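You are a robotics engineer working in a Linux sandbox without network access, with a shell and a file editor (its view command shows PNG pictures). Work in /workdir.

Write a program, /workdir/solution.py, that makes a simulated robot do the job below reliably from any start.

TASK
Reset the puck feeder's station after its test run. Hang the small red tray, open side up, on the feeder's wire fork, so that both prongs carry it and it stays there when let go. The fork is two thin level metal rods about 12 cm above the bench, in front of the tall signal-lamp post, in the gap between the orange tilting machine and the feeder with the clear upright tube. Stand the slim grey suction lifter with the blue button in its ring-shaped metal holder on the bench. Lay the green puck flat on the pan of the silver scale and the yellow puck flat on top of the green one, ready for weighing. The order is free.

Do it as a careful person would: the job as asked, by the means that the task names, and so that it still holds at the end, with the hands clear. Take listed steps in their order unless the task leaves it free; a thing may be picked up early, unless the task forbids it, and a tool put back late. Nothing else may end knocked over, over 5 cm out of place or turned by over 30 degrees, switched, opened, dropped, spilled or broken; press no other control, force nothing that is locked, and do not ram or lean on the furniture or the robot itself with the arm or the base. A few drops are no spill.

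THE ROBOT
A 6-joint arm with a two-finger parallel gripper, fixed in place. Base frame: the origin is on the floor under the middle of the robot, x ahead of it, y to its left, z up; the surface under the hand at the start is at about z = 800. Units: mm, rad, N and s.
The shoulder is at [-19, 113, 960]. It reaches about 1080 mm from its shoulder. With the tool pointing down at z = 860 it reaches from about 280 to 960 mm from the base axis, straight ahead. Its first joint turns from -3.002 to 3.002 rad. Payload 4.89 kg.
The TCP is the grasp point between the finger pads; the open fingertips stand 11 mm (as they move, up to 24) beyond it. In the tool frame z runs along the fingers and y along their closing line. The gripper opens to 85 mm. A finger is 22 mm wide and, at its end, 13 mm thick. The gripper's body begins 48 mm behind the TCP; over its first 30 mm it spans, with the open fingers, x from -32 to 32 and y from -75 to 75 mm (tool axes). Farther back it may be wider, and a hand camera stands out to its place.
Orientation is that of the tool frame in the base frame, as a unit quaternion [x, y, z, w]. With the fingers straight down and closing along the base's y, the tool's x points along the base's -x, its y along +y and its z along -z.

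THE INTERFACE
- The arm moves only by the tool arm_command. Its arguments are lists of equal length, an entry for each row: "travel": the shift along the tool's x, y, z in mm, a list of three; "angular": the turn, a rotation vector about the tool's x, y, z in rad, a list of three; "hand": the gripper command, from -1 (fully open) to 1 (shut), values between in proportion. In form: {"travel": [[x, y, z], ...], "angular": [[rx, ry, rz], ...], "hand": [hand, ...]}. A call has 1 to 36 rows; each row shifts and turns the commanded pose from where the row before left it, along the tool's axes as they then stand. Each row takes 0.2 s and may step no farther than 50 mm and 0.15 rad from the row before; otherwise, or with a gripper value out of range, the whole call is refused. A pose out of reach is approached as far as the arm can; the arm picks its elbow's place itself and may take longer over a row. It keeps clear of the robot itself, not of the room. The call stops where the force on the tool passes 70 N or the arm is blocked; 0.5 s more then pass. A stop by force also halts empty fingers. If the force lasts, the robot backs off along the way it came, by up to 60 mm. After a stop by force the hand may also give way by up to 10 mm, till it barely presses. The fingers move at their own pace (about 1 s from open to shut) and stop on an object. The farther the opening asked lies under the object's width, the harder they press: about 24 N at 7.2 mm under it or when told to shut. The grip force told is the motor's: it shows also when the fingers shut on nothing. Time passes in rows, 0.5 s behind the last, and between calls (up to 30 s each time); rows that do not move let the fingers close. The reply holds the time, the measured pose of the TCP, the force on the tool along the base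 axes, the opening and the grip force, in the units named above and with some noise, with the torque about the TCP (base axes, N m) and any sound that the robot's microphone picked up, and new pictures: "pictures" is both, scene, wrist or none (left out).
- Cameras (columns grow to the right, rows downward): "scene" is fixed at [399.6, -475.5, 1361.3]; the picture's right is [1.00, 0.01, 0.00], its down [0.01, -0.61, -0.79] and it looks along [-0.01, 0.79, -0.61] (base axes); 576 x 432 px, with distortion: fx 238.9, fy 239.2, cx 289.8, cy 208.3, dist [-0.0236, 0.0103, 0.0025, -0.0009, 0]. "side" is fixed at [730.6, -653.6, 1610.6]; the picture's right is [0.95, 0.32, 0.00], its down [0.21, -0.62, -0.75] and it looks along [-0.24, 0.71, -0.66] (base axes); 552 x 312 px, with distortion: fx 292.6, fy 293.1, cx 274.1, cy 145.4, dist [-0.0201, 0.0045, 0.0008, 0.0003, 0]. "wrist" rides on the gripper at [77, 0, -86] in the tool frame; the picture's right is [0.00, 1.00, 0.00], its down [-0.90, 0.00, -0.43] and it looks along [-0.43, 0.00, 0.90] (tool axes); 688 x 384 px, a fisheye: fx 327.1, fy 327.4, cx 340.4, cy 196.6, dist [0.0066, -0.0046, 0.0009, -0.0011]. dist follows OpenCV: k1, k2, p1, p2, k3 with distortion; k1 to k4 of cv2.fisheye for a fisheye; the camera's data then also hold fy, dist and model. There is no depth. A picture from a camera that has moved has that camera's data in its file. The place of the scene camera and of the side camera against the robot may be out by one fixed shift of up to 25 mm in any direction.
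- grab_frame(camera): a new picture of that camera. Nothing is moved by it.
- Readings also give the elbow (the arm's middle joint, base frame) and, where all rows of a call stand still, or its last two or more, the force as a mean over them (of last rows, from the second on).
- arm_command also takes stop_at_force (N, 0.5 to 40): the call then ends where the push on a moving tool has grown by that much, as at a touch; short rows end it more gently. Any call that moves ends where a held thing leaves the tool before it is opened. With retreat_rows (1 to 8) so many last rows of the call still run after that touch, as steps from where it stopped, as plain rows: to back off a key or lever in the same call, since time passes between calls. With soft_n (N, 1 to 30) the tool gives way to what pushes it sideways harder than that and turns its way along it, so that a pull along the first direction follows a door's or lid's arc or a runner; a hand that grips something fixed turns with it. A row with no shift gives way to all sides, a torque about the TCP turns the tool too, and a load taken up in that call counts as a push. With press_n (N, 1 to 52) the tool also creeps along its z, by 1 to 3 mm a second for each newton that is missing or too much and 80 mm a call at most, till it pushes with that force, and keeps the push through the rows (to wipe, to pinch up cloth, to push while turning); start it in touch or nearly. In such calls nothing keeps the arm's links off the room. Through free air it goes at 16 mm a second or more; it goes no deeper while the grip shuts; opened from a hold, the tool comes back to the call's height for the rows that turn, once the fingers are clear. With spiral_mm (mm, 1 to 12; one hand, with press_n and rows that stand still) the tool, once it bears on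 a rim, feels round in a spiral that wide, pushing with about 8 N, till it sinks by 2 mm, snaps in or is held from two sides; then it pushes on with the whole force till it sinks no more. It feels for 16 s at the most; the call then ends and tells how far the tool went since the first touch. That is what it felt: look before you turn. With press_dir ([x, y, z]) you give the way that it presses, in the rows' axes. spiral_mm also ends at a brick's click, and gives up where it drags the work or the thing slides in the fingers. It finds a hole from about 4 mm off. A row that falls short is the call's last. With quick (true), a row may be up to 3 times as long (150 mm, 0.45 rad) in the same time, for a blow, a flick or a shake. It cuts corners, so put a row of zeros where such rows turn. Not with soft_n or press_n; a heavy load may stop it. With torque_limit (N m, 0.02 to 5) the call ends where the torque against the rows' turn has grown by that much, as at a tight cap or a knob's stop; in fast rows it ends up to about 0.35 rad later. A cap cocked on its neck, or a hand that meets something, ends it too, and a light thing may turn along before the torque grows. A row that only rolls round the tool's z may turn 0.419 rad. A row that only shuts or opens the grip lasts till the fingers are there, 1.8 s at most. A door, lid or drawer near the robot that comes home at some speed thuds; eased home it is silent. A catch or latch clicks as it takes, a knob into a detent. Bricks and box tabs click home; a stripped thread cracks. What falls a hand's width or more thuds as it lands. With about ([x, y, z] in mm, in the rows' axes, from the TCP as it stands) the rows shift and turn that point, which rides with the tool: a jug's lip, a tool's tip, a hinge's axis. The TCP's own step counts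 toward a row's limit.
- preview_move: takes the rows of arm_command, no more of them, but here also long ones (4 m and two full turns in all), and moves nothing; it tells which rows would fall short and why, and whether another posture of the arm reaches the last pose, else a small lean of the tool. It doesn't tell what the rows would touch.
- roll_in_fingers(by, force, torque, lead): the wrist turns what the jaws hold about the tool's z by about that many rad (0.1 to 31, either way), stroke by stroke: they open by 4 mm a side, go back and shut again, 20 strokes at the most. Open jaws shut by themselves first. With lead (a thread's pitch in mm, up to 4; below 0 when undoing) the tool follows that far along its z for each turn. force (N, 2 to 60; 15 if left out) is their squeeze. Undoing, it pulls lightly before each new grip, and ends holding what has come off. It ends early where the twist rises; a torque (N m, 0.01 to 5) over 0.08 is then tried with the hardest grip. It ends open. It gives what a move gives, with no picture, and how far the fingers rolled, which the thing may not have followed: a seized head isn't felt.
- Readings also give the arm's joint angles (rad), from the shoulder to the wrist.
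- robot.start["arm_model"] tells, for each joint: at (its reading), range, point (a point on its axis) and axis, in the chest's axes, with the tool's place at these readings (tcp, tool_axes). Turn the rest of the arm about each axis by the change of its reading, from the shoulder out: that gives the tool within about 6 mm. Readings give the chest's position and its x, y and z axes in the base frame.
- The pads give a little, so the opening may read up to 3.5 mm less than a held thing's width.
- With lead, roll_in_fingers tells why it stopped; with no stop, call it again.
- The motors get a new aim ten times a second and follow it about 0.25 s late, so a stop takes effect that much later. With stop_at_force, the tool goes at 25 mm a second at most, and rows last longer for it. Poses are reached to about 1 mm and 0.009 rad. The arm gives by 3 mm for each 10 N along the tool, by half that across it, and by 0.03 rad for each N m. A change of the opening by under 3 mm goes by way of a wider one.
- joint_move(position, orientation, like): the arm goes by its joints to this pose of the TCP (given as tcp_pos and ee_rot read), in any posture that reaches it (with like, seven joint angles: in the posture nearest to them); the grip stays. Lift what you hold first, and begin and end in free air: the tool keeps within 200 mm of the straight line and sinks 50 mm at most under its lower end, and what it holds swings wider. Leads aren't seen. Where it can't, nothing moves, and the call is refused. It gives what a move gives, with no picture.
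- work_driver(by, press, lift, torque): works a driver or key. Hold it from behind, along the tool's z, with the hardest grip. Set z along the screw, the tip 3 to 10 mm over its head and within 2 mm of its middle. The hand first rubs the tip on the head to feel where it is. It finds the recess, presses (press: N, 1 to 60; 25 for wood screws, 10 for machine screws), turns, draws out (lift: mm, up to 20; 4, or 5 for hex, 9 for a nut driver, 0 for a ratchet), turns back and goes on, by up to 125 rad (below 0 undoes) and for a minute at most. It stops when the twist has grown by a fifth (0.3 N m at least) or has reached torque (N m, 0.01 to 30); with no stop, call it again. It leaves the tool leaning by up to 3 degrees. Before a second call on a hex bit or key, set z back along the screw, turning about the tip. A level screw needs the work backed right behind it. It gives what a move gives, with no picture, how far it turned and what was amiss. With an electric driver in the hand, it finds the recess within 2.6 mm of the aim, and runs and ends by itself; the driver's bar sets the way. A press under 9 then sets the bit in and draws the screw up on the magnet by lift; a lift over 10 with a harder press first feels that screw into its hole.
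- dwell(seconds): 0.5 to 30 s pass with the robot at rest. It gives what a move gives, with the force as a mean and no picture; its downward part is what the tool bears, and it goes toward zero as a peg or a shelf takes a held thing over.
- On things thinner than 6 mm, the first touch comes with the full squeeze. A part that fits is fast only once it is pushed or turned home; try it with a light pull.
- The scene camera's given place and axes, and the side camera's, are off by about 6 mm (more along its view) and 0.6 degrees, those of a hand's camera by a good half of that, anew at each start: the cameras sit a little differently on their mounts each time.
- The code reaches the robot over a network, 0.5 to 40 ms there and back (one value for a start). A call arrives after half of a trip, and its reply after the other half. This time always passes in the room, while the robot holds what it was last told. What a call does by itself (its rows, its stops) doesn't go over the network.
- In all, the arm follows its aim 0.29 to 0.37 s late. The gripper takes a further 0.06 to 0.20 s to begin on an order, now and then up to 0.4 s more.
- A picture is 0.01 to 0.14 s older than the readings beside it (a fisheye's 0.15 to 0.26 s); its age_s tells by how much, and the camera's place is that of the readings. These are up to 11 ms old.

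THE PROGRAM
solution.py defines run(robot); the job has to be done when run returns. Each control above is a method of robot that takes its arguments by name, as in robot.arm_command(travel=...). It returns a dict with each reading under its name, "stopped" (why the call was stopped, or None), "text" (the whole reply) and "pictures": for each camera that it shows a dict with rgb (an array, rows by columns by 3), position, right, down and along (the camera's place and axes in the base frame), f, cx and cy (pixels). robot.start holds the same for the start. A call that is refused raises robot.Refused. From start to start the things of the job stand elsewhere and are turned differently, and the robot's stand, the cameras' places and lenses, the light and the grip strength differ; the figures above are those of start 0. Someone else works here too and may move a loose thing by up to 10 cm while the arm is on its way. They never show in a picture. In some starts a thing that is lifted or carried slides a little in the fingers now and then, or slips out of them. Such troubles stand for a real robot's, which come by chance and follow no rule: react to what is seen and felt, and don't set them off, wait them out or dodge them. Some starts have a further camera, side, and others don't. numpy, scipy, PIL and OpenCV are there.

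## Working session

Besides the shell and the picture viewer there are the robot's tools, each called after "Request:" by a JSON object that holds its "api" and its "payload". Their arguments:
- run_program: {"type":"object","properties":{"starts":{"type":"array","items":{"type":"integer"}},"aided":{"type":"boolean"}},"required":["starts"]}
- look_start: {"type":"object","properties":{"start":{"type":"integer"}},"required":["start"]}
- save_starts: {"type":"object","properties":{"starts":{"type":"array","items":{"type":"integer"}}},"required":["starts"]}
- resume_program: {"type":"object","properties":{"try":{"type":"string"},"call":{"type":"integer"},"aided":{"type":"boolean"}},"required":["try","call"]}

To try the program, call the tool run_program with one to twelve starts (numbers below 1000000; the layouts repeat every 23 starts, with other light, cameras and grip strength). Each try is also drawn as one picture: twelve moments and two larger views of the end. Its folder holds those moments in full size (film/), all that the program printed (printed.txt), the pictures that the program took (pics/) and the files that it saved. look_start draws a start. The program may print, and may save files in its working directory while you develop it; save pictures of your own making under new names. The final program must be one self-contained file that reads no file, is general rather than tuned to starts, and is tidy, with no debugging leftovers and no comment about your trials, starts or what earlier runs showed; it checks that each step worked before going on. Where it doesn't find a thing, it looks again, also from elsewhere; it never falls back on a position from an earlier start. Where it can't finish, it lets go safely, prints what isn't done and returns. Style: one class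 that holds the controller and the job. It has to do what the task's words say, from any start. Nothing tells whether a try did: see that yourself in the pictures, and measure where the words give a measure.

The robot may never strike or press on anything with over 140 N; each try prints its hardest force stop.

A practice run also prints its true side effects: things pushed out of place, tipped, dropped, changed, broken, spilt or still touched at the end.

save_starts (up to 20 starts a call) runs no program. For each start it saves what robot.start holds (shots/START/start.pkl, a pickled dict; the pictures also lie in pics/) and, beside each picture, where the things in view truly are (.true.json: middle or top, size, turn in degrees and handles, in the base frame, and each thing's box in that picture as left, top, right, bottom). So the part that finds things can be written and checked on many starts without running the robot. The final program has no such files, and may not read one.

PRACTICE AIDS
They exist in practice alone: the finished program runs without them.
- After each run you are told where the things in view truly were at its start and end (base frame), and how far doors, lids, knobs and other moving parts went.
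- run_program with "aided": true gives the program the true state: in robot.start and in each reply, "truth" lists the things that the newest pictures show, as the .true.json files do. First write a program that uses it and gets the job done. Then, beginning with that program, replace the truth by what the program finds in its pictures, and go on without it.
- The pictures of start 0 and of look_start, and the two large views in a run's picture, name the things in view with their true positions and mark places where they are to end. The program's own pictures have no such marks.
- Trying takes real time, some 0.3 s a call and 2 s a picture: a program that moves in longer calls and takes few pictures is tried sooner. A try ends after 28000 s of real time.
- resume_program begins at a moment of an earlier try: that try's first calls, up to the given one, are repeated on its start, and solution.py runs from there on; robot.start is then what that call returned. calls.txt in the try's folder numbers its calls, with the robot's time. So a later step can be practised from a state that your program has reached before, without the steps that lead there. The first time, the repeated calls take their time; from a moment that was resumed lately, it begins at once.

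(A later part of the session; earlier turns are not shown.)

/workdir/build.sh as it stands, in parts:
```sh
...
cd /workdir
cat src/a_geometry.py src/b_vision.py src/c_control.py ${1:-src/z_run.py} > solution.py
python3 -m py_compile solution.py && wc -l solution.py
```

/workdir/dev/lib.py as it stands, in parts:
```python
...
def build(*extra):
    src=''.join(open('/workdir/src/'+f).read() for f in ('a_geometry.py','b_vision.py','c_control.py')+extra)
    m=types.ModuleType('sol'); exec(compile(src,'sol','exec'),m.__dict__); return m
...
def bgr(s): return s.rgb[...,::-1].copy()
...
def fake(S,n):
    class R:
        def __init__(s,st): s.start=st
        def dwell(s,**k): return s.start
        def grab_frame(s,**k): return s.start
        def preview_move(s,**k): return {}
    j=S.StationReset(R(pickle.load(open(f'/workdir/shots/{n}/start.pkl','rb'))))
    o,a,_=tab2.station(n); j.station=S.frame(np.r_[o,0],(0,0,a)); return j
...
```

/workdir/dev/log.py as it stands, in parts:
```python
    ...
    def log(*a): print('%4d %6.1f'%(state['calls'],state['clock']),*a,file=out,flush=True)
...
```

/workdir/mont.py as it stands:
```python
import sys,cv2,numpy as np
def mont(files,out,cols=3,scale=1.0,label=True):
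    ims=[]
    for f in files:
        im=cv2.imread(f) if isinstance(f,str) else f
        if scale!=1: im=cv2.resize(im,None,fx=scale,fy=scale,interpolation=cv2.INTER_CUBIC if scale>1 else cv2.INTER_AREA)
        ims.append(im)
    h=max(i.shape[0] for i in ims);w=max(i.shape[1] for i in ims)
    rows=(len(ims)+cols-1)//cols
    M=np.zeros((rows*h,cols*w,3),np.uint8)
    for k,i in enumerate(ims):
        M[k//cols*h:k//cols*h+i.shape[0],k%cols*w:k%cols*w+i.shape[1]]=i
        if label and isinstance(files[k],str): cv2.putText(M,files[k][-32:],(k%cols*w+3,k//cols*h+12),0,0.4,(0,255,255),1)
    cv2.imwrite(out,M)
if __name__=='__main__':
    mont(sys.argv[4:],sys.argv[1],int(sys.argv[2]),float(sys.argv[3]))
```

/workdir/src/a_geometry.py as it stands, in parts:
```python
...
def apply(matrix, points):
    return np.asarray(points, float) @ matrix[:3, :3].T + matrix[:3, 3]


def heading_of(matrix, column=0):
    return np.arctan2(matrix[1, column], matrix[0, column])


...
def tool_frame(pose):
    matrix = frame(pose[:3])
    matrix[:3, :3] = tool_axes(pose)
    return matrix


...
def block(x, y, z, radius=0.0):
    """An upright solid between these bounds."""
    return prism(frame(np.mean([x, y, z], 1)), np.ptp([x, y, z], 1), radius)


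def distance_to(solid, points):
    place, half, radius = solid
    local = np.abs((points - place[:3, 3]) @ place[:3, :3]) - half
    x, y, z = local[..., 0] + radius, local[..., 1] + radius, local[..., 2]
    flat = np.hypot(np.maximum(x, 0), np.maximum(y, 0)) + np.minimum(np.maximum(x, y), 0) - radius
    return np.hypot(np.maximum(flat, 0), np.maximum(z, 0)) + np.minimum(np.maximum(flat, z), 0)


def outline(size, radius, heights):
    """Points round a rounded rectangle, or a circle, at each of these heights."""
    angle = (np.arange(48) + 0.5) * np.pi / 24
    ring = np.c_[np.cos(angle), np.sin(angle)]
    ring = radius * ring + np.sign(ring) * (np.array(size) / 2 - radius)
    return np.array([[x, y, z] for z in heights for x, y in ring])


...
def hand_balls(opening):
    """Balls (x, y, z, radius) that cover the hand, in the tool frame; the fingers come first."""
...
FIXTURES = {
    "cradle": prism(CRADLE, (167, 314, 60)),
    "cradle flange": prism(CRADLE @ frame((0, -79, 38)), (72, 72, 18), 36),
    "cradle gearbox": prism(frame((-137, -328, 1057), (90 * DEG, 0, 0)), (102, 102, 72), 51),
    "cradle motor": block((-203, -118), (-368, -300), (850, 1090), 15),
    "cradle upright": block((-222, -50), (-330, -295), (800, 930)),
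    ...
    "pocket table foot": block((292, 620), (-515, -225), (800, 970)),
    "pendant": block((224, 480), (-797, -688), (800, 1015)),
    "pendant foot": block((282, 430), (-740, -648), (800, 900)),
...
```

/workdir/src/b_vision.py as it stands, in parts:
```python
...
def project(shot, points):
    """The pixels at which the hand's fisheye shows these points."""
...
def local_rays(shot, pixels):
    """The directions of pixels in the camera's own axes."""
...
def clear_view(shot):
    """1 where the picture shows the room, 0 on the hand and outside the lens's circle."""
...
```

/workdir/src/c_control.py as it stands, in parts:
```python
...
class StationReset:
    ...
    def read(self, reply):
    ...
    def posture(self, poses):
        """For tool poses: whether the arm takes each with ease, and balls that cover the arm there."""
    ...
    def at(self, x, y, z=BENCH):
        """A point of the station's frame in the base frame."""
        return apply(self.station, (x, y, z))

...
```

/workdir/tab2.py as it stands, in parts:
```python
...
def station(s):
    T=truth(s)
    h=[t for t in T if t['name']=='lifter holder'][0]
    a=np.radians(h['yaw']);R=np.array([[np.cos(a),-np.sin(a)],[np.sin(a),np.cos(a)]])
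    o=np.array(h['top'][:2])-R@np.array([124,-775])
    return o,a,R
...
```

```bash
cd /workdir && cut -c1-215 runs/013_start0/log.txt | sed 's/the force on the tool changed by as much as was asked; the commanded pose now lies.*/TOUCH/'
```

```text
  44   43.8 note lifter pics 0 - 10 shares [0.57] at [ 688.2 -114.6  864.5] slant 0.0 ERR [-0.8 -0.6  0.5] true tilt 0
  44   43.8 note green puck pics 0 - 10 shares [0.83] at [805.5 -17.6 810. ] slant 0.0 ERR [-0.5 -0.6  0. ] true tilt 0
  44   43.8 note yellow puck pics 0 - 10 shares [0.97] at [797.7 277.5 810. ] slant 0.0 ERR [-1.3 -1.5  0. ] true tilt 0
  44   43.8 note tray pics 0 - 10 shares [1.0] at [345.8  26.  817.5] slant 0.0 ERR [-0.2 -1.   0.5] true tilt 0 yawerr 0.5
  44   43.8 note scale pics 0 - 10 shares [] at [ 344.9 -260.9  809. ] slant 0.0 ERR [-0.1  2.1  0. ] true tilt 0
  44   43.8 note block tray pics 0 - 10 shares [0.96] at [ 580.1 -284.1  812.5] slant 0.0 ERR [ 0.1 -1.1  4.5] true tilt 0
  44   43.8 PICK lifter False
  49   59.1 note lifter pics 11 - 11 shares [0.59] at [ 686.9 -115.   864.5] slant 0.0 ERR [-2.1 -1.   0.5] true tilt 0
  60   73.4 picked [  60.6 -623.7  937.9   14.6   25.1] w 31.0 F [-0.7, 0.2, -1.6] 24.0 bias [ 1.1  0.1 -0.5] [ 0.  -1.3  0. ] share 0.75
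  62   75.5    ! arm_command [672.1, -88.4, 982.2] F [-0.4, -1.4, -0.2] w 0.0 stopped in row 8: the held thing left the tool; the commanded pose is now the measured one
  62   75.5 TROUBLE the lifter slipped out of the fingers [  61.6 -592.6  982.2   14.5   25. ] ['seat_lifter', 'deliver', 'travel', 'send', 'read']
  72   87.3 note lifter pics 13 - 14 shares [0.53] at [664.5 -88.5 864.5] slant 0.0 ERR [-1.5 -0.5  0.5] true tilt 0
  72   87.3 PICK lifter False
  77   91.5 note lifter pics 15 - 15 shares [0.34, 0.59] at [664.3 -87.6 864.5] slant 0.0 ERR [-1.7  0.4  0.5] true tilt 0
  88  105.8 picked [  42.8 -581.2  937.2  -45.1   24.8] w 30.7 F [-0.9, 0.5, -1.2] 23.6 bias [ 1.5 -0.  -0.6] [-0.1 -1.4  0.1] share 0.74
  92  110.2 grip lifter pic 17 shares [0.68]
  92  110.2      moved [ 0.2  0.  -0.1] [ 0.1 -0.1 -0.1] at [ 733.4 -270.3  943.4] slant 0.3 ERR [-1.6  0.7  0.4] true tilt 0 | before:  [-1.4  0.6  0.4] true tilt 0
 100  123.2 lower True dz 0.3 [ 125.6 -775.2  911.5  -44.8   24.9] F [0.7, -0.3, -0.1]
 102  127.5 released [ 108.  -757.4  965.6  -44.8   24.9]
 111  135.7 note lifter pics 18 - 19 shares [0.47, 0.49, 0.09, 0.12, 0.11, 0.12, 0.19, 0.2, 0.15, 0.22, 0.13, 0.16] at [ 736.2 -271.2  872.5] slant 0.0 ERR [-0.8 -0.2  0.5] true tilt 0
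 119  147.5 fork [610.4 504.2 925. ] [-0.6 -0.8  0. ] mount [-3.2  1.9 -2.2]
 119  147.5 PICK tray False
 124  154.5 note tray pics 22 - 22 shares [1.0] at [345.3  26.7 817.5] slant 0.0 ERR [-0.7 -0.3  0.5] true tilt 0 yawerr 0.7
 133  166.5 TROUBLE the tray slipped out of the fingers [-213.  -448.3  877.7  128.7   10. ] ['hang_tray', 'pick', 'pick', 'send', 'read']
 134  167.3    ! arm_command [397.4, 55.8, 878.1] F [0.0, 0.7, -0.2] w 0.1 stopped in row 2: the held thing left the tool; the commanded pose is now the measured one
 143  175.0 note tray pics 24 - 25 shares [1.0] at [351.   23.7 817.5] slant 0.0 ERR [ 0.  -0.3  0.5] true tilt 0 yawerr 0.6
 143  175.0 PICK tray False
 148  179.9 note tray pics 26 - 26 shares [0.98] at [350.8  24.2 817.5] slant 0.0 ERR [-0.2  0.2  0.5] true tilt 0 yawerr 0.6
 156  191.2 picked [-207.4 -450.8  877.3  128.7    9.8] w 2.7 F [-0.3, -1.6, -0.5] 19.5 bias [-0.7  0.9  0.7] [-0.1  0.1  0.2] share 0.96
 158  200.6    ! arm_command [645.7, 26.1, 879.8] F [-0.1, 0.7, 0.1] w 0.3 stopped in row 20: the held thing left the tool; the commanded pose is now the measured one
 158  200.6 TROUBLE the tray slipped out of the fingers [  35.2 -478.1  879.8   20.5    9.8] ['hang_tray', 'set_aside', 'travel', 'send', 'read']
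 159  203.7 PICK green puck False
 164  208.5 note green puck pics 28 - 28 shares [0.98] at [805.7 -17.4 810. ] slant 0.0 ERR [-0.3 -0.4  0. ] true tilt 0
 172  220.3 picked [ 195.2 -521.8  861.2   45.2    0. ] w 54.2 F [0.2, 0.8, -0.6] 23.7 bias [ 0.2 -0.5  1.3] [ 0. -3. -0.] share 0.92
 176  226.5 grip green puck pic 30 shares [0.92]
 176  226.5      moved [ 0.5 -0.5  1.3] [ 0.1 -4.1  0. ] at [ 343.4 -239.3  856.5] slant 4.0 ERR [ 0.4 -0.3 -1.5] true tilt 0 | before:  [-0.3 -0.3 -0.2] true tilt 0
 186  236.6 lower True dz 0.6 [-265.2 -746.9  843.3   44.7   -3.9] F [-0.8, 0.5, 1.2]
 188  240.9 released [-261.6 -743.5  903.    44.7   -4.3]
 197  248.3 note green puck pics 31 - 32 shares [0.84] at [ 345.5 -242.8  828. ] slant 0.0 ERR [-0.5 -0.8 -0. ] true tilt 0
 197  248.3 note scale pics 31 - 32 shares [] at [ 344.2 -262.9  809. ] slant 0.0 ERR [-0.8  0.1  0. ] true tilt 0
 197  248.3 PICK yellow puck False
 202  255.9 note yellow puck pics 33 - 33 shares [0.99] at [798.5 278.5 810. ] slant 0.0 ERR [-0.5 -0.5  0. ] true tilt 0
 211  268.6 picked [ 187.5 -226.2  860.5    0.3   -0. ] w 53.7 F [-0.7, 0.5, -0.6] 23.9 bias [ 0.  -0.8  0.3] [ 0.2 -1.6  0. ] share 1.00
 213  272.0    ! arm_command [646.7, 48.6, 890.9] F [0.1, -0.9, 0.6] w 0.0 stopped in row 14: the held thing left the tool; the commanded pose is now the measured one
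 213  272.0 TROUBLE the yellow puck slipped out of the fingers [  36.2 -455.6  890.9    0.1    0.1] ['<lambda>', 'lay_puck', 'deliver', 'travel', 'send', 'read']
 223  283.5 note yellow puck pics 35 - 36 shares [1.0] at [705.2 133.  810. ] slant 0.0 ERR [-0.8 -1.   0. ] true tilt 0
 223  283.5 PICK yellow puck False
 228  287.9 note yellow puck pics 37 - 37 shares [1.0] at [705.5 133.3 810. ] slant 0.0 ERR [-0.5 -0.7  0. ] true tilt 0
 238  301.6 picked [ 101.  -364.9  861.    45.2   -9.6] w 53.7 F [0.0, -0.2, -0.6] 23.9 bias [ 0.4 -0.1  0.1] [-0.1 -1.3 -0. ] share 0.99
 242  307.4 grip yellow puck pic 39 shares [1.0]
 242  307.4      moved [-1.4 -0.   5.7] [-0.1  0.8 -0.1] at [ 376.2 -209.7  872.8] slant 1.1 ERR [ 0.2  0.3 -0.2] true tilt 0 | before:  [0.1 0.3 5.6] true tilt 0
 242  307.4 note green puck pics 39 - 39 shares [0.91] at [ 345.5 -242.5  828. ] slant 0.0 ERR [-0.5 -0.5 -0. ] true tilt 0
 252  318.8 lower True dz -0.3 [-262.8 -744.7  868.3   44.6   -9.7] F [0.7, -0.1, 0.4]
 254  323.1 released [-256.4 -737.7  927.5   44.5   -9.4]
 263  330.5 note yellow puck pics 40 - 41 shares [1.0] at [ 345.9 -242.9  848. ] slant 0.0 ERR [-0.1 -0.9 -0. ] true tilt 0
 263  330.5 note scale pics 40 - 41 shares [] at [ 343.2 -262.9  809. ] slant 0.0 ERR [-1.8  0.1  0. ] true tilt 0
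 272  341.9 note tray pics 42 - 43 shares [1.0] at [535.3  20.9 817.5] slant 0.0 ERR [-0.7 -0.1  0.5] true tilt 0 yawerr 0.5
 272  341.9 PICK tray True
 277  349.4 note tray pics 44 - 44 shares [1.0] at [534.3  21.6 817.5] slant 0.0 ERR [-1.7  0.6  0.5] true tilt 0 yawerr 0.5
 289  365.4 TROUBLE the fingers missed the tray [  16.9 -512.9  899.9  136.5   38.1] ['hang_tray', 'pick', 'pick']
 299  377.3 note tray pics 45 - 46 shares [1.0] at [467.6  50.9 817.5] slant 0.0 ERR [-0.4 -1.1  0.5] true tilt 0 yawerr 0.3
 299  377.3 PICK tray True
 304  384.3 note tray pics 47 - 47 shares [0.99] at [467.   51.7 817.5] slant 0.0 ERR [-1.  -0.3  0.5] true tilt 0 yawerr 0.3
 311  395.4 picked [ -65.8 -466.   870.5  136.1   38.4] w 2.9 F [-0.7, -0.2, -0.9] 18.8 bias [0.3 0.9 0.1] [-0.2 -0.   0. ] share 1.00
 313  401.1    ! arm_command [665.5, 323.9, 985.3] F [-0.2, -0.5, -0.2] w 0.0 heard: thud | stopped in row 21: the held thing left the tool; the commanded pose is now the measured one
 313  401.1 TROUBLE the tray slipped out of the fingers [  55.  -180.3  985.3   92.7   37.6] ['hang_tray', 'deliver', 'travel', 'send', 'read']
 323  413.4 note tray pics 49 - 50 shares [0.91] at [638.2 288.9 817.5] slant 0.0 ERR [ 0.2 -1.1  0.5] true tilt 0 yawerr -0.3
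 323  413.4 PICK tray True
 328  420.8 note tray pics 51 - 51 shares [0.81] at [637.7 290.3 817.5] slant 0.0 ERR [-0.3  0.3  0.5] true tilt 0 yawerr -0.1
 339  435.1 picked [  79.8 -272.4  870.6   97.8   38. ] w 2.9 F [0.4, -0.3, 0.0] 19.1 bias [ 1.3  0.2 -1.9] [-0.  -0.8  0.2] share 0.97
 343  439.1 grip tray pic 53 shares [1.0]
 343  439.1      moved [-1.   0.4  1. ] [ 0.1 -0.8 -0.4] at [620.7 364.2 961.6] slant 0.7 ERR [-0.3  2.2 -0.4] true tilt 1 yawerr 0.7 | before:  [ 0.2  0.6 -0.5] true tilt 1 yawerr 0.4
 349  451.3 lower True dz -0.1 [ 46.7 -41.4 966.2  92.2  37.5] F [0.6, -0.7, 0.3]
 351  455.4 released [  46.4  -76.5 1012.9   92.    36.9]
 360  462.0 note tray pics 54 - 55 shares [0.83] at [610.4 501.5 942.5] slant 0.0 ERR [-0.6 -0.5  0.5] true tilt 0 yawerr 0.4
 365  468.4 END cpu 43 pics 57
```

```bash
cd /workdir && cat > dev/show.sh <<'E'
#!/bin/bash
# usage: show.sh run start [pattern] [context]
f=/workdir/runs/$1_start$2/log.txt
cut -c1-${W:-215} $f | sed 's/the force on the tool changed by as much as was asked; the commanded pose now lies.*/TOUCH/; s/; the commanded pose is.*//' | grep -E -B${4:-0} -A${4:-0} "${3:-.}"
E
chmod +x dev/show.sh; for n in 1 4; do echo == $n; dev/show.sh 013 $n 'TROUBLE' 4; done; for n in 1 4 7 11 13; do echo == $n; W=190 dev/show.sh 013 $n 'moved|lower|note lifter|!|preview|END'| grep -v '^--'; done
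```

```text
== 1
  86  112.9 fork [ 75.3 788.6 925. ] [ 0.3 -0.4  0. ] mount [0.9 2.7 5.3]
  86  112.9 PICK tray True
  91  125.8 note tray pics 18 - 18 shares [0.97] at [394.1 384.1 817.5] slant 0.0 ERR [1.1 1.1 0.5] true tilt 0 yawerr -0.4
  95  136.7    ! arm_command [423.9, 318.3, 859.9] F [-0.8, 0.6, 1.7] w 30.1 stopped in row 6: TOUCH
  97  138.6 TROUBLE the fingers missed the tray [-113.4 -593.7  898.7   31.6   38. ] ['hang_tray', 'pick', 'pick']
 107  150.2 note tray pics 19 - 20 shares [0.98] at [480.6 370.8 817.5] slant 0.0 ERR [1.6 0.8 0.5] true tilt 0 yawerr 0.4
 107  150.2 PICK tray True
 112  163.1 note tray pics 21 - 21 shares [0.96] at [480.2 371.5 817.5] slant 0.0 ERR [1.2 1.5 0.5] true tilt 0 yawerr 0.4
 123  182.3 picked [ -53.3 -646.   871.2   22.6   37.9] w 2.7 F [-0.1, -0.8, -0.8] 18.1 bias [-0.2 -0.6 -1.5] [ 0.1 -0.3 -0.7] share 0.96
--
 182  258.1 note scale pics 29 - 30 shares [] at [417.8  69.4 809. ] slant 0.0 ERR [-1.2  0.4  0. ] true tilt 0
 182  258.1 PICK yellow puck False
 187  266.4 note yellow puck pics 31 - 31 shares [0.99] at [444.4 709.7 810. ] slant 0.0 ERR [1.4 0.7 0. ] true tilt 0
 188  267.7    ! arm_command [429.4, 709.7, 895.6] F [0.3, 1.0, 0.6] w 76.3 stopped in row 1: TOUCH
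 189  269.4 TROUBLE something is in the way of the yellow puck [ 192.4 -305.4  898.7  -45.6    9.8] ['<lambda>', 'lay_puck', 'pick', 'pick']
 199  279.6 note yellow puck pics 32 - 33 shares [0.98] at [444.2 709.5 810. ] slant 0.0 ERR [1.2 0.5 0. ] true tilt 0
 199  279.6 PICK yellow puck False
 204  283.4 note yellow puck pics 34 - 34 shares [1.0] at [444.  709.6 810. ] slant 0.0 ERR [1.  0.6 0. ] true tilt 0
 213  295.6 picked [ 194.5 -318.5  861.7   15.3   10.3] w 53.4 F [-0.7, 0.4, -0.3] 23.0 bias [ 0.5  0.2 -0.6] [ 0.2 -0.6 -0. ] share 1.00
== 4
 170  228.5 note scale pics 28 - 29 shares [] at [ 144.5 -413.1  809. ] slant 0.0 ERR [0.5 1.9 0. ] true tilt 0
 170  228.5 PICK yellow puck False
 175  236.1 note yellow puck pics 30 - 30 shares [1.0] at [ 765.6 -447.2  810. ] slant 0.0 ERR [ 1.6 -0.2  0. ] true tilt 0
 176  238.4    ! arm_command [765.2, -448.6, 867.6] F [0.5, -0.9, 0.1] w 76.0 stopped in row 2: TOUCH
 177  239.2 TROUBLE something is in the way of the yellow puck [ 196.  -330.1  898.4  -44.8    0. ] ['<lambda>', 'lay_puck', 'pick', 'pick']
 187  249.2 note yellow puck pics 31 - 32 shares [0.97] at [ 765.2 -446.2  810. ] slant 0.0 ERR [1.2 0.8 0. ] true tilt 0
 187  249.2 PICK yellow puck False
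 192  253.2 note yellow puck pics 33 - 33 shares [1.0] at [ 765.4 -445.9  810. ] slant 0.0 ERR [1.4 1.1 0. ] true tilt 0
 204  267.8 picked [ 193.9 -329.9  860.2   44.9    0.1] w 53.5 F [-0.9, -0.6, -1.3] 26.8 bias [0.2 1.  0.1] [-0.2 -1.3 -0. ] share 1.00
== 1
  44   41.2 note lifter pics 0 - 10 shares [0.6] at [639.7 488.4 864.5] slant 0.0 ERR [0.7 0.4 0.5] true tilt 0
  49   58.0 note lifter pics 11 - 11 shares [0.33, 0.58] at [639.3 486.8 864.5] slant 0.0 ERR [ 0.3 -1.2  0.5] true tilt 0
  62   74.2      moved [-0.3 -0.  -0.1] [-0.2  0.1  0.1] at [710.1 332.2 941.2] slant 0.5 ERR [-0.9 -0.8  0.2] true tilt 0 | before:  [-0.9 -1.  -0. ] true tilt 0
  67   86.8 lower True dz 0.1 [ 124.7 -774.8  910.8   15.2   25.4] F [-0.3, 0.2, 0.4]
  78   99.0 note lifter pics 14 - 15 shares [0.48, 0.52, 0.08, 0.13, 0.11, 0.13, 0.19, 0.22, 0.16, 0.18, 0.2, 0.29] at [713.  330.9 872.5] slant 0.0 ERR [-0.  -0.1  0.5] true tilt 0
  95  136.7    ! arm_command [423.9, 318.3, 859.9] F [-0.8, 0.6, 1.7] w 30.1 stopped in row 6: TOUCH
 127  188.8      moved [ 1.1 -0.   0. ] [-0.3 -1.1  0.3] at [187.6 696.5 960.4] slant 1.1 ERR [-1.4  0.5  0.4] true tilt 1 yawerr -0.4 | before:  [-1.6  0.8 -0. ] true tilt 1 yawerr -0.3
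 133  200.9 lower True dz -0.4 [ 44.  -43.  965.7  91.9  37.2] F [0.3, -0.6, 0.3]
 164  238.3      moved [0.2 0.1 0.6] [-0.  -0.7  0. ] at [402.1  84.7 857.9] slant 0.7 ERR [ 0.1  0.7 -1.1] true tilt 0 | before:  [-0.   0.3 -0.6] true tilt 0
 171  245.8 lower True dz -0.3 [-273.9 -734.5  843.6   15.2   29. ] F [1.2, 0.2, 1.0]
 188  267.7    ! arm_command [429.4, 709.7, 895.6] F [0.3, 1.0, 0.6] w 76.3 stopped in row 1: TOUCH
 217  302.5      moved [-0.4 -0.3  0.7] [-0.5  0.3  0.1] at [430.1 124.5 876.8] slant 0.4 ERR [ 1.1  0.5 -0.2] true tilt 0 | before:  [0.7 0.1 0.4] true tilt 0
 224  311.2 lower True dz -0.4 [-268.3 -733.4  862.4   15.4   10.4] F [-0.2, 0.7, 0.5]
 240  329.5 END cpu 56 pics 40
== 4
  44   42.1 note lifter pics 0 - 10 shares [0.52] at [ 552.9 -493.2  864.5] slant 0.0 ERR [ 0.9 -0.2  0.5] true tilt 0
  49   57.5 note lifter pics 11 - 11 shares [0.44, 0.62] at [ 551.9 -492.   864.5] slant 0.0 ERR [-0.1  1.   0.5] true tilt 0
  60   72.4      moved [ 0.2  0.5 -0.5] [ 0.  -0.4 -0. ] at [ 400.6 -710.5  944.5] slant 0.2 ERR [-0.4  0.5  0.5] true tilt 1 | before:  [-0.6  0.   0.1] true tilt 1
  64   84.9 lower True dz 0.2 [ 125.5 -774.5  911.6   15.1   24.9] F [0.5, -0.3, 0.0]
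  75   96.9 note lifter pics 14 - 15 shares [0.51] at [ 403.7 -710.2  872.5] slant 0.0 ERR [1.7 0.8 0.5] true tilt 0
  99  135.6 lower True dz -0.1 [  61.8 -539.   839.4    6.5   10. ] F [0.1, -0.4, -0.2]
 117  161.8      moved [-0.6  0.2  0.3] [-0.1 -0.6 -0.3] at [ 770.  -185.6  963.3] slant 1.0 ERR [2.  1.4 0.3] true tilt 1 yawerr 0.3 | before:  [ 1.9  0.7 -0.2] true tilt 1 yawerr 0.0
 124  174.3 lower True dz 0.5 [ 43.1 -43.5 966.1  93.   37.8] F [0.3, 0.1, -0.2]
 151  209.1      moved [ 0.1 -0.1  0.3] [ 0.  -1.7 -0. ] at [ 158.1 -402.9  856.8] slant 1.6 ERR [ 2.1 -0.9 -0.2] true tilt 0 | before:  [ 1.9 -0.7  0.1] true tilt 0
 159  216.8 lower True dz 0.7 [-265.9 -727.   842.3   15.    -2.1] F [0.3, 0.4, 0.3]
 176  238.4    ! arm_command [765.2, -448.6, 867.6] F [0.5, -0.9, 0.1] w 76.0 stopped in row 2: TOUCH
 208  274.1      moved [-0.1 -0.   0.9] [ 0.  -0.8  0. ] at [ 205.4 -402.9  876.1] slant 0.8 ERR [ 1.4  0.1 -0.9] true tilt 0 | before:  [1.1 0.1 0. ] true tilt 0
 214  281.8 lower True dz -0.6 [-266.4 -727.1  861.2   44.9   -0.8] F [0.4, -0.8, 0.6]
 230  298.1 END cpu 33 pics 39
== 7
  44   43.7 note lifter pics 0 - 10 shares [0.62] at [ 642.  -705.   864.5] slant 0.0 ERR [-1.   0.   0.5] true tilt 0
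  49   61.0 note lifter pics 11 - 11 shares [0.26, 0.54] at [ 641.  -704.6  864.5] slant 0.0 ERR [-2.   0.4  0.5] true tilt 0
  61   77.2      moved [ 0.5  0.4 -0.9] [-0.1 -0.5  0.1] at [ 398.8 -780.7  942.3] slant 0.8 ERR [-2.2  1.3  0.3] true tilt 0 | before:  [-2.1  0.7 -0.3] true tilt 0
  69   93.3 lower True dz 1.0 [ 124.5 -775.3  911.2   14.6   24.4] F [-0.2, -1.0, 1.8]
  80  105.6 note lifter pics 14 - 15 shares [0.46, 0.52, 0.09, 0.14, 0.11, 0.15, 0.19, 0.25, 0.22, 0.25, 0.11, 0.16] at [ 398.9 -783.4  872.5] slant 0.0 ERR [-1.1 -0.4  0.5] true tilt 0
 106  153.3 lower True dz 0.3 [  64.6 -459.5  838.9    7.7    9.9] F [-0.1, -0.1, 0.0]
 126  181.2      moved [-0.2  0.   0.3] [-0.1 -0.5 -0.2] at [ 767.8 -257.8  960.6] slant 0.6 ERR [-0.2  0.2  0.6] true tilt 0 yawerr 0.4 | before:  [-0.3 -0.1  0.4] true tilt 0 yawerr 0.2
 131  192.6 lower True dz 0.3 [ 45.6 -42.7 966.1  91.9  37.8] F [0.4, 0.1, 0.3]
 159  226.6      moved [ 0.6  0.2 -0.2] [-0.1 -1.   0. ] at [ 170.  -410.9  855. ] slant 0.9 ERR [-1.   0.1  0. ] true tilt 0 | before:  [-0.6  0.2 -0.1] true tilt 0
 166  233.8 lower True dz 0.6 [-300.9 -674.4  841.3   90.    -0.9] F [-0.4, 0.7, 0.1]
 195  273.6      moved [-0.5 -0.5  0.4] [-0.3  0.4  0.1] at [ 206.2 -437.3  872.9] slant 0.5 ERR [ 0.2 -0.3 -0.1] true tilt 0 | before:  [0.  0.3 0.2] true tilt 0
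 205  285.2 lower True dz -0.2 [-302.6 -676.8  863.1   15.     9.9] F [0.5, 0.3, 1.2]
 221  302.6 END cpu 37 pics 36
== 11
  44   49.1 note lifter pics 0 - 10 shares [0.58] at [ 669.7 -142.9  864.5] slant 0.0 ERR [0.7 0.1 0.5] true tilt 0
  49   65.8 note lifter pics 11 - 11 shares [0.57] at [ 668.2 -142.7  864.5] slant 0.0 ERR [-0.8  0.3  0.5] true tilt 0
  60   81.6      moved [ 0.1 -0.3 -0.3] [-0.1 -0.   0. ] at [ 735.3 -371.5  943.5] slant 0.2 ERR [-0.7 -0.5  0.5] true tilt 0 | before:  [-0.6 -0.1  0.3] true tilt 0
  65   94.9 lower True dz 0.2 [ 125.5 -775.3  911.2   15.3   25.4] F [0.2, -1.2, 0.0]
  76  107.3 note lifter pics 14 - 15 shares [0.51] at [ 738.  -370.4  872.5] slant 0.0 ERR [0.  0.6 0.5] true tilt 0
 100  142.9      moved [ 0.4  0.2 -0.6] [-0.1 -2.3  0. ] at [622.4 260.3 962.3] slant 2.7 ERR [-0.6  0.3  2.3] true tilt 1 yawerr -0.2 | before:  [-0.4  0.1  0.3] true tilt 1 yawerr -0.2
 108  156.7 lower True dz 1.4 [ 43.3 -44.1 966.   91.6  37.9] F [0.2, -0.1, 0.7]
 136  191.7      moved [ 1.1 -0.   0.4] [ 0.  -2.2 -0. ] at [ 345.1 -373.2  856.3] slant 2.4 ERR [ 0.1 -0.2 -0.7] true tilt 1 | before:  [ 0.1  0.3 -0.3] true tilt 1
 140  196.3 lower True dz 0.6 [-265.3 -778.2  842.7   90.4   -2.4] F [0.0, -0.6, 0.0]
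 169  235.1      moved [-0.6 -0.1  0.5] [-0.3  0.6  0.1] at [ 391.7 -369.9  875.1] slant 0.5 ERR [ 1.7  0.1 -0.9] true tilt 0 | before:  [ 1.1  0.1 -0.5] true tilt 0
 174  242.2 lower True dz -0.3 [-267.6 -778.8  862.4    0.    10.4] F [-0.8, 0.0, 0.1]
 190  259.9 END cpu 29 pics 34
== 13
  44   44.4 note lifter pics 0 - 10 shares [0.6] at [ 659.5 -673.1  864.5] slant 0.0 ERR [ 0.5 -0.1  0.5] true tilt 0
  49   61.1 note lifter pics 11 - 11 shares [0.55] at [ 657.4 -672.3  864.5] slant 0.0 ERR [-1.6  0.7  0.5] true tilt 0
  65   81.0      moved [ 0.6  0.1 -0.5] [-0.2 -0.2  0.1] at [ 471.2 -784.5  943.9] slant 0.2 ERR [-1.8  1.5 -0.1] true tilt 0 | before:  [-1.4  1.  -0.3] true tilt 0
  75   99.2 lower True dz 0.3 [ 124.8 -775.   911.1   14.3   25. ] F [1.0, 0.4, 1.0]
  86  111.9 note lifter pics 14 - 15 shares [0.4, 0.49, 0.08, 0.15, 0.5] at [ 473.1 -783.2  872.5] slant 0.0 ERR [ 0.1 -0.2  0.5] true tilt 0
 113  168.0 lower True dz -0.1 [  26.1 -498.   839.3 -176.6   10. ] F [-0.1, -1.0, -0.7]
 132  200.5      moved [-0.4 -0.5  0.7] [-0.2 -0.3 -0. ] at [ 840.9 -252.9  958.5] slant 0.3 ERR [-0.1  0.1  0.5] true tilt 1 yawerr 0.6 | before:  [-0.9 -0.2  0.5] true tilt 1 yawerr 0.5
 142  216.6 lower True dz 0.2 [ 46.7 -41.2 966.3  91.4  38. ] F [-0.2, 0.6, 1.8]
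 172  256.0      moved [ 0.6 -0.   0.6] [ 0.1 -2.1  0. ] at [ 330.  -370.2  855.5] slant 1.9 ERR [ 0.  -1.2 -0.5] true tilt 0 | before:  [ 0.  -1.1  0.1] true tilt 0
 178  262.6 lower True dz 0.7 [-268.9 -580.1  843.8  119.6  -12.8] F [0.1, 0.7, 0.9]
 209  301.9      moved [ 0.3  0.1 -0.2] [-0.1 -0.9 -0. ] at [ 374.9 -354.5  877.9] slant 1.2 ERR [-0.1 -0.5 -0.1] true tilt 0 | before:  [ 0.  -0.6 -0.3] true tilt 0
 217  311.8 lower True dz 0.4 [-266.2 -583.   861.9   59.6   -0.7] F [-0.2, 0.1, -0.2]
 233  329.4 END cpu 36 pics 36
```

```bash
cd /workdir && cat >> dev/lib.py <<'E'
def load(S,run,n):
    m,mount,white,st=pickle.load(open(f'/workdir/runs/{run}_start{n}/metas.pkl','rb'))
    files=sorted(glob.glob(f'/workdir/runs/{run}_start{n}/pics/*_wrist.png')); files=files[len(files)-len(m):]
    shots=[]
    for k,f in zip(m,files):
        s=types.SimpleNamespace(**k); s.rgb=cv2.imread(f)[...,::-1].copy(); s.layers={}; s.white=white; s.camera=s.given@mount; s.clear=S.clear_view(s); s.file=f; shots.append(s)
    j=fake(S,n%23); j.station=st; j.mount=mount; j.white=white
    return j,shots
def from_station(S,j,p):
    return np.r_[j.at(*p[:3]),S.heading_of(j.station)+p[3]*S.DEG,p[4]*S.DEG]
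def nearest(S,j,pose,opening,k=4):
    b=S.hand_balls(opening); c=S.apply(S.tool_frame(pose),b[:,:3]); r=b[:,3]
    e,ac,ar=j.posture(pose[None]); c=np.r_[c,ac[0]]; r=np.r_[r,ar]; out=[]
    for name,(pl,h,rad) in S.FIXTURES.items():
        d=S.distance_to((j.station@pl,h,rad),c)-r; i=d.argmin(); out.append((round(float(d[i]),1),name,b[i].round().tolist() if i<len(b) else 'arm%d'%(i-len(b))))
    return sorted(out)[:k]
E
python3 - <<'E'
import sys; sys.path.insert(0,'dev')
from lib import *
S=build(); np.set_printoptions(suppress=True,precision=1,linewidth=200)
fs=[]
for n,p,k in ((1,(192.4,-305.4,895.6,-45.6,9.8),31),(4,(196,-330.1,867.6,-44.8,0),30)):
    j,sh=load(S,'013',n); print(nearest(S,j,from_station(S,j,p),76)); fs+=[sh[k].file,sh[k+1].file,sh[k+2].file]
mont(fs,'/tmp/m.png',2,1.1)
E
grep -n "^18[6-9] " runs/013_start1/calls.txt; ls runs/013_start1/film
```

```text
[(27.6, 'pocket table', [0.0, 66.0, -66.0, 8.0]), (45.6, 'pocket table load', [0.0, 62.0, -95.0, 9.0]), (46.6, 'pocket table foot', [0.0, 70.0, -42.0, 8.0]), (79.7, 'cradle gearbox', 'arm12')]
[(18.3, 'pocket table', [0.0, 62.0, -95.0, 9.0]), (33.8, 'pocket table load', [-53.0, 15.0, -130.0, 2.0]), (38.7, 'pocket table foot', [0.0, 70.0, -42.0, 8.0]), (82.0, 'cradle gearbox', 'arm13')]
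186:186 266.4 s dwell
187:187 266.4 s grab_frame
188:188 267.7 s arm_command
189:189 269.4 s arm_command
00_0s.png
01_17s.png
02_36s.png
03_73s.png
04_93s.png
05_110s.png
06_142s.png
07_171s.png
08_201s.png
09_250s.png
10_296s.png
11_329s.png
```

View /tmp/m.png

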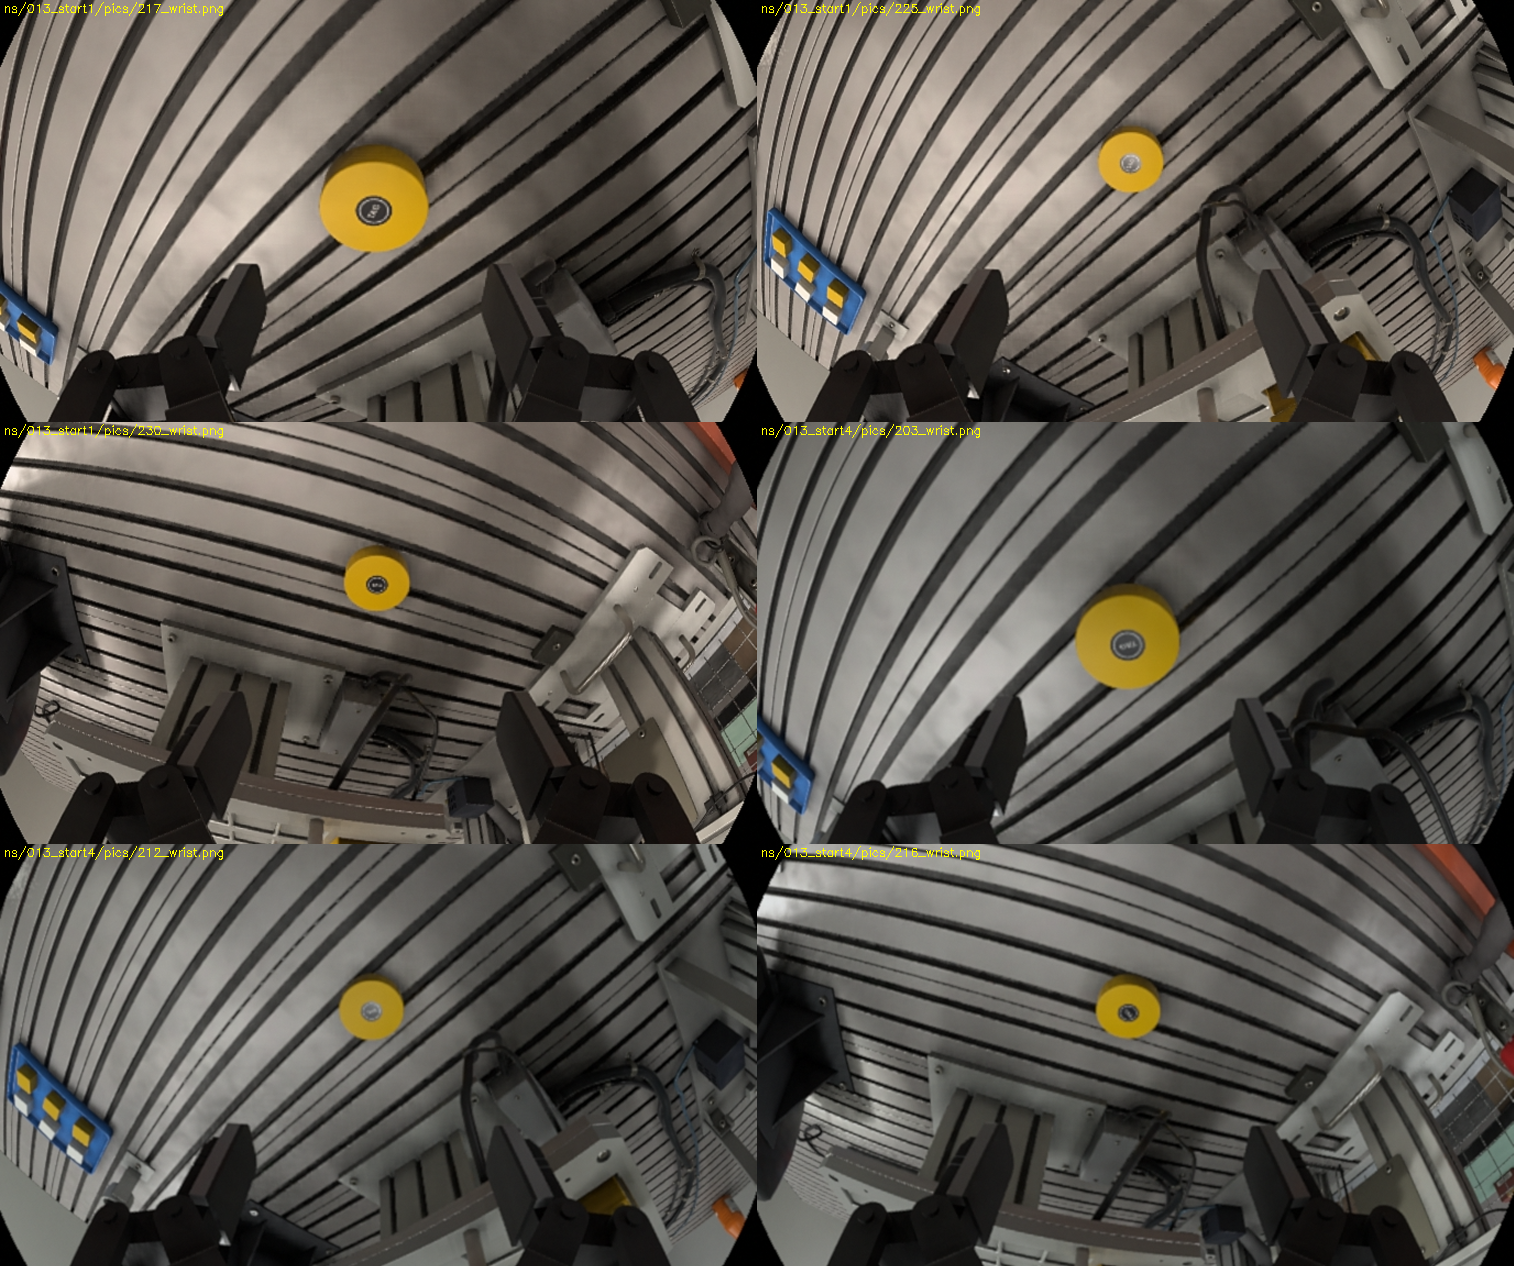

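```bash
cd /workdir && python3 - <<'E'
import sys; sys.path.insert(0,'dev')
from lib import *
S=build(); np.set_printoptions(suppress=True,precision=1,linewidth=200)
ims=[]
for n,ks in ((1,(32,33,5)),(4,(30,31,32))):
    j,sh=load(S,'013',n)
    for k in ks:
        s=sh[k]; c=S.project(s,j.at(255,-290,900)); x0,y0=int(np.clip(c[0]-110,0,688-220)),int(np.clip(c[1]-100,0,384-200))
        im=cv2.resize((255*(bgr(s)[y0:y0+200,x0:x0+220]/255.)**0.6).astype(np.uint8),None,fx=2.5,fy=2.5,interpolation=cv2.INTER_CUBIC)
        for u in range((x0//20+1)*20,x0+220,20): cv2.putText(im,str(u),(int((u-x0)*2.5)-8,10),0,0.35,(0,255,255)); cv2.line(im,(int((u-x0)*2.5),12),(int((u-x0)*2.5),18),(0,255,255))
        for v in range((y0//20+1)*20,y0+200,20): cv2.putText(im,str(v),(0,int((v-y0)*2.5)+3),0,0.35,(0,255,255))
        cv2.putText(im,f'{n}/{k}',(480,490),0,0.6,(0,0,255),2); ims.append(im)
mont(ims,'/tmp/m.png',3)
E
```

```text
(no output)
```

View /tmp/m.png

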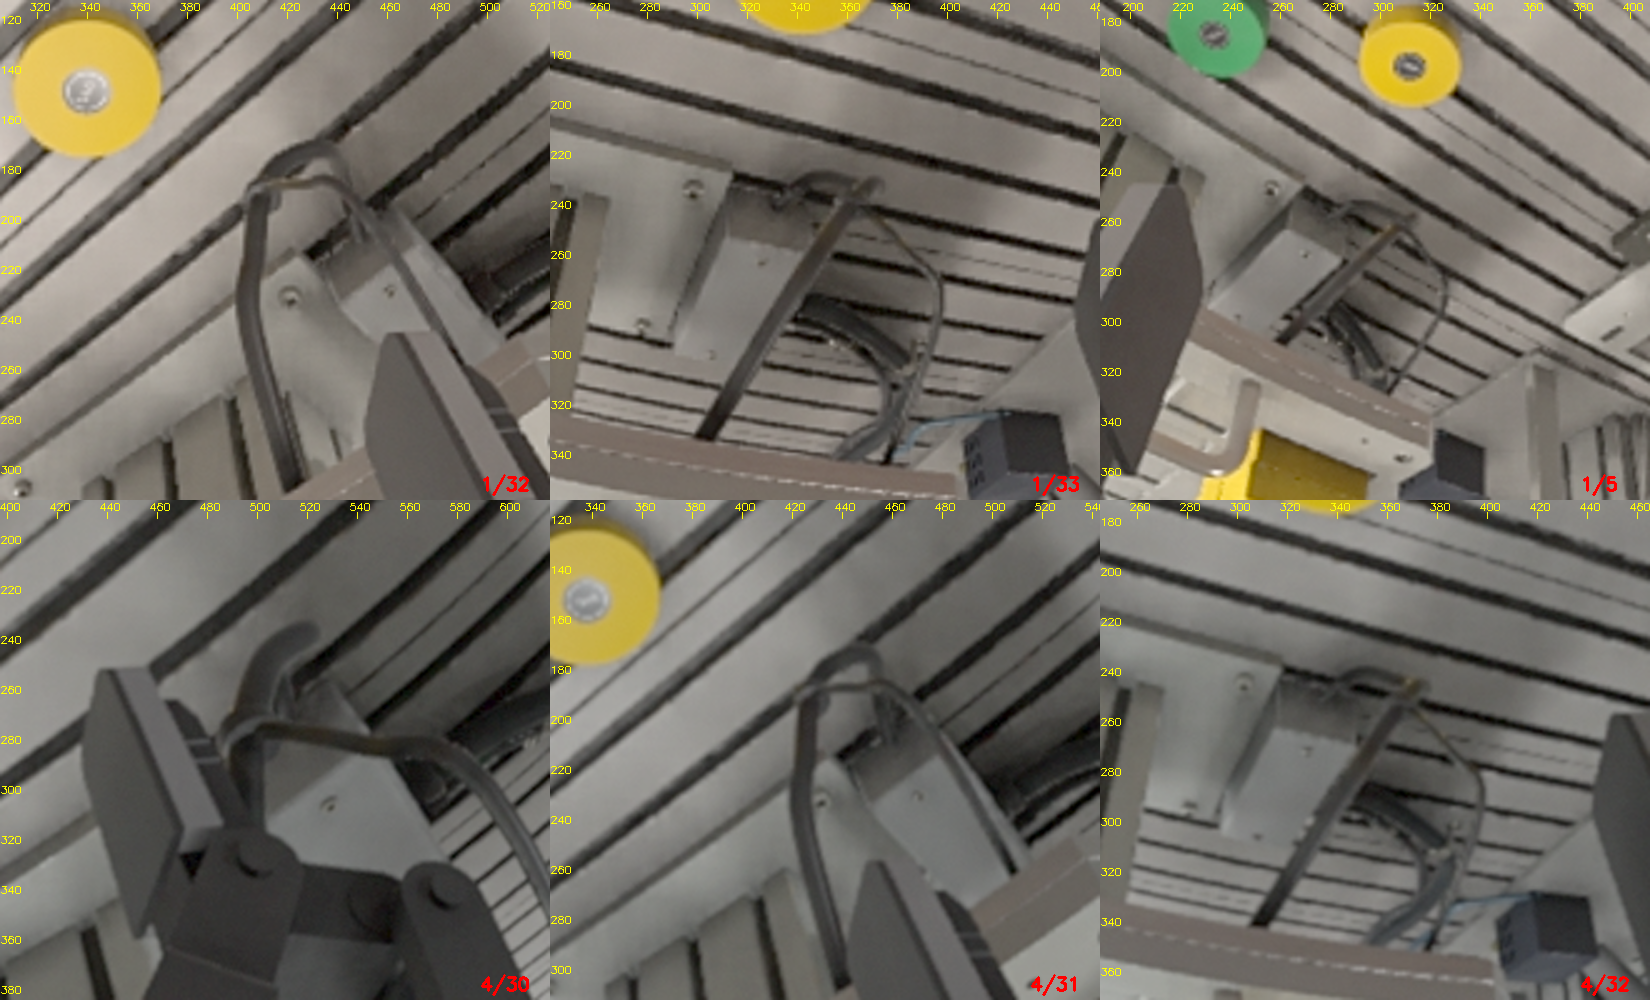

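```bash
cd /workdir && python3 - <<'E'
import sys; sys.path.insert(0,'dev')
from lib import *
S=build(); np.set_printoptions(suppress=True,precision=0,linewidth=200)
J={n:load(S,'013',n) for n in (1,4)}
def ray(n,k,px):
    j,sh=J[n]; T=np.linalg.inv(j.station)@sh[k].camera
    return T[:3,3],S.local_rays(sh[k],px)@T[:3,:3].T
def tri(obs):
    A=0;b=0
    for n,k,px in obs:
        o,d=ray(n,k,px); P=np.eye(3)-np.outer(d,d); A=A+P; b=b+P@o
    return np.linalg.solve(A,b)
print('tie',tri([(1,32,(409,189)),(1,33,(366,233)),(1,5,(308,261)),(4,30,(495,275)),(4,31,(426,190)),(4,32,(366,247))]))
def dense(p): p=np.array(p,float); return np.concatenate([np.linspace(a,b,20) for a,b in zip(p,p[1:])])
def curve(a,b,pa,pb):
    o2,d2=ray(*b,dense(pb))
    for p in pa:
        o,d=ray(*a,p); n=np.cross(d,d2); gap=np.abs((o2-o)@n.T)/np.linalg.norm(n,axis=1); i=gap.argmin()
        print('  ',tri([(*a,p),(*b,dense(pb)[i])]),round(gap[i],1))
print('thick'); curve((1,32),(1,33),[(446,195),(440,176),(428,172),(409,189),(406,210),(404,236),(410,264),(421,300)],[(333,238),(340,231),(352,229),(368,231),(366,236),(350,254),(326,289),(303,333)])
print('thin'); curve((1,32),(1,33),[(420,185),(438,185),(452,204),(470,232),(488,258)],[(366,243),(380,257),(396,270),(395,292),(389,312),(376,344)])
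for n,p in ((1,(192.4,-305.4,895.6,-45.6,9.8)),(4,(196,-330.1,867.6,-44.8,0))):
    j=J[n][0]; T=np.linalg.inv(j.station)@S.tool_frame(from_station(S,j,p)); b=S.hand_balls(76); c=S.apply(T,b[:,:3]); print(np.c_[c,b[:,3]][(b[:,1]>30)])
E
```

```text
tie [ 244. -284.  883.]
thick
   [ 324. -279.  806.] 0.1
   [ 276. -265.  847.] 0.0
   [ 261. -270.  856.] 1.3
   [ 244. -284.  887.] 0.1
   [ 248. -294.  900.] 0.0
   [ 252. -303.  918.] 0.7
   [ 264. -310.  932.] 0.8
   [ 280. -317.  951.] 0.4
thin
   [ 223. -268.  929.] 0.4
   [ 235. -261.  921.] 0.2
   [ 242. -261.  937.] 0.3
   [ 256. -262.  950.] 0.5
   [ 272. -263.  962.] 0.7
[[ 228. -279.  889.    7.]
 [ 227. -277.  901.    7.]
 [ 226. -276.  913.    7.]
 [ 222. -272.  888.    7.]
 [ 220. -270.  900.    7.]
 [ 219. -269.  911.    7.]
 [ 226. -262.  938.   16.]
 [ 212. -273.  950.   19.]
 [ 237. -251.  937.    8.]
 [ 232. -251.  961.    8.]
 [ 225. -250.  989.    9.]]
[[ 231. -302.  860.    7.]
 [ 231. -302.  872.    7.]
 [ 231. -302.  884.    7.]
 [ 224. -295.  860.    7.]
 [ 224. -295.  872.    7.]
 [ 224. -295.  884.    7.]
 [ 234. -292.  910.   16.]
 [ 222. -304.  923.   19.]
 [ 245. -280.  910.    8.]
 [ 243. -283.  934.    8.]
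 [ 240. -286.  963.    9.]]
```

```bash
cd /workdir && python3 - <<'E'
p='src/a_geometry.py'; s=open(p).read()
s=s.replace('''    "pendant": block(''','''    "pocket table cables": block((232, 320), (-318, -252), (842, 970), 20),
    "pendant": block(''',1)
open(p,'w').write(s)
E
cat > dev/e20.py <<'E'
import sys; sys.path.insert(0,'/workdir/dev')
from lib import *
S=build()
def over(j,s):
    im=(255*(bgr(s)/255.)**0.7).astype(np.uint8); M=np.zeros(im.shape[:2],np.uint8)
    for name,(pl,h,r) in S.FIXTURES.items():
        if name in('fence',): continue
        nz=max(int(h[2]/15),2); zs=np.linspace(-h[2],h[2],nz+1)
        nx=max(int(h[0]/30),1) if r==0 else 1; ny=max(int(h[1]/30),1) if r==0 else 1
        for a,b in zip(zs,zs[1:]):
          for ix in range(nx):
            for iy in range(ny):
              pts=S.outline((2*h[0]/nx,2*h[1]/ny),max(r,0.01),(a,b))+(-h[0]+(2*ix+1)*h[0]/nx,-h[1]+(2*iy+1)*h[1]/ny,0)
              P=S.apply(j.station@pl,pts); loc=(P-s.camera[:3,3])@s.camera[:3,:3]
              if (loc[:,2]/np.linalg.norm(loc,axis=1)).min()<0.2: continue
              cv2.fillConvexPoly(M,cv2.convexHull(S.project(s,P).round().astype(np.int32)),1)
    im[M>0]=(im[M>0]*0.6+np.array([0,90,0])).astype(np.uint8); return im
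if __name__=='__main__':
    run,n=sys.argv[1],int(sys.argv[2]); j,sh=load(S,run,n)
    mont([over(j,sh[int(k)]) for k in sys.argv[3:]],'/tmp/m.png',2,1.15)
E
python3 dev/e20.py 013 0 4 5 6 7 20 49 50 36
```

```text
(no output)
```

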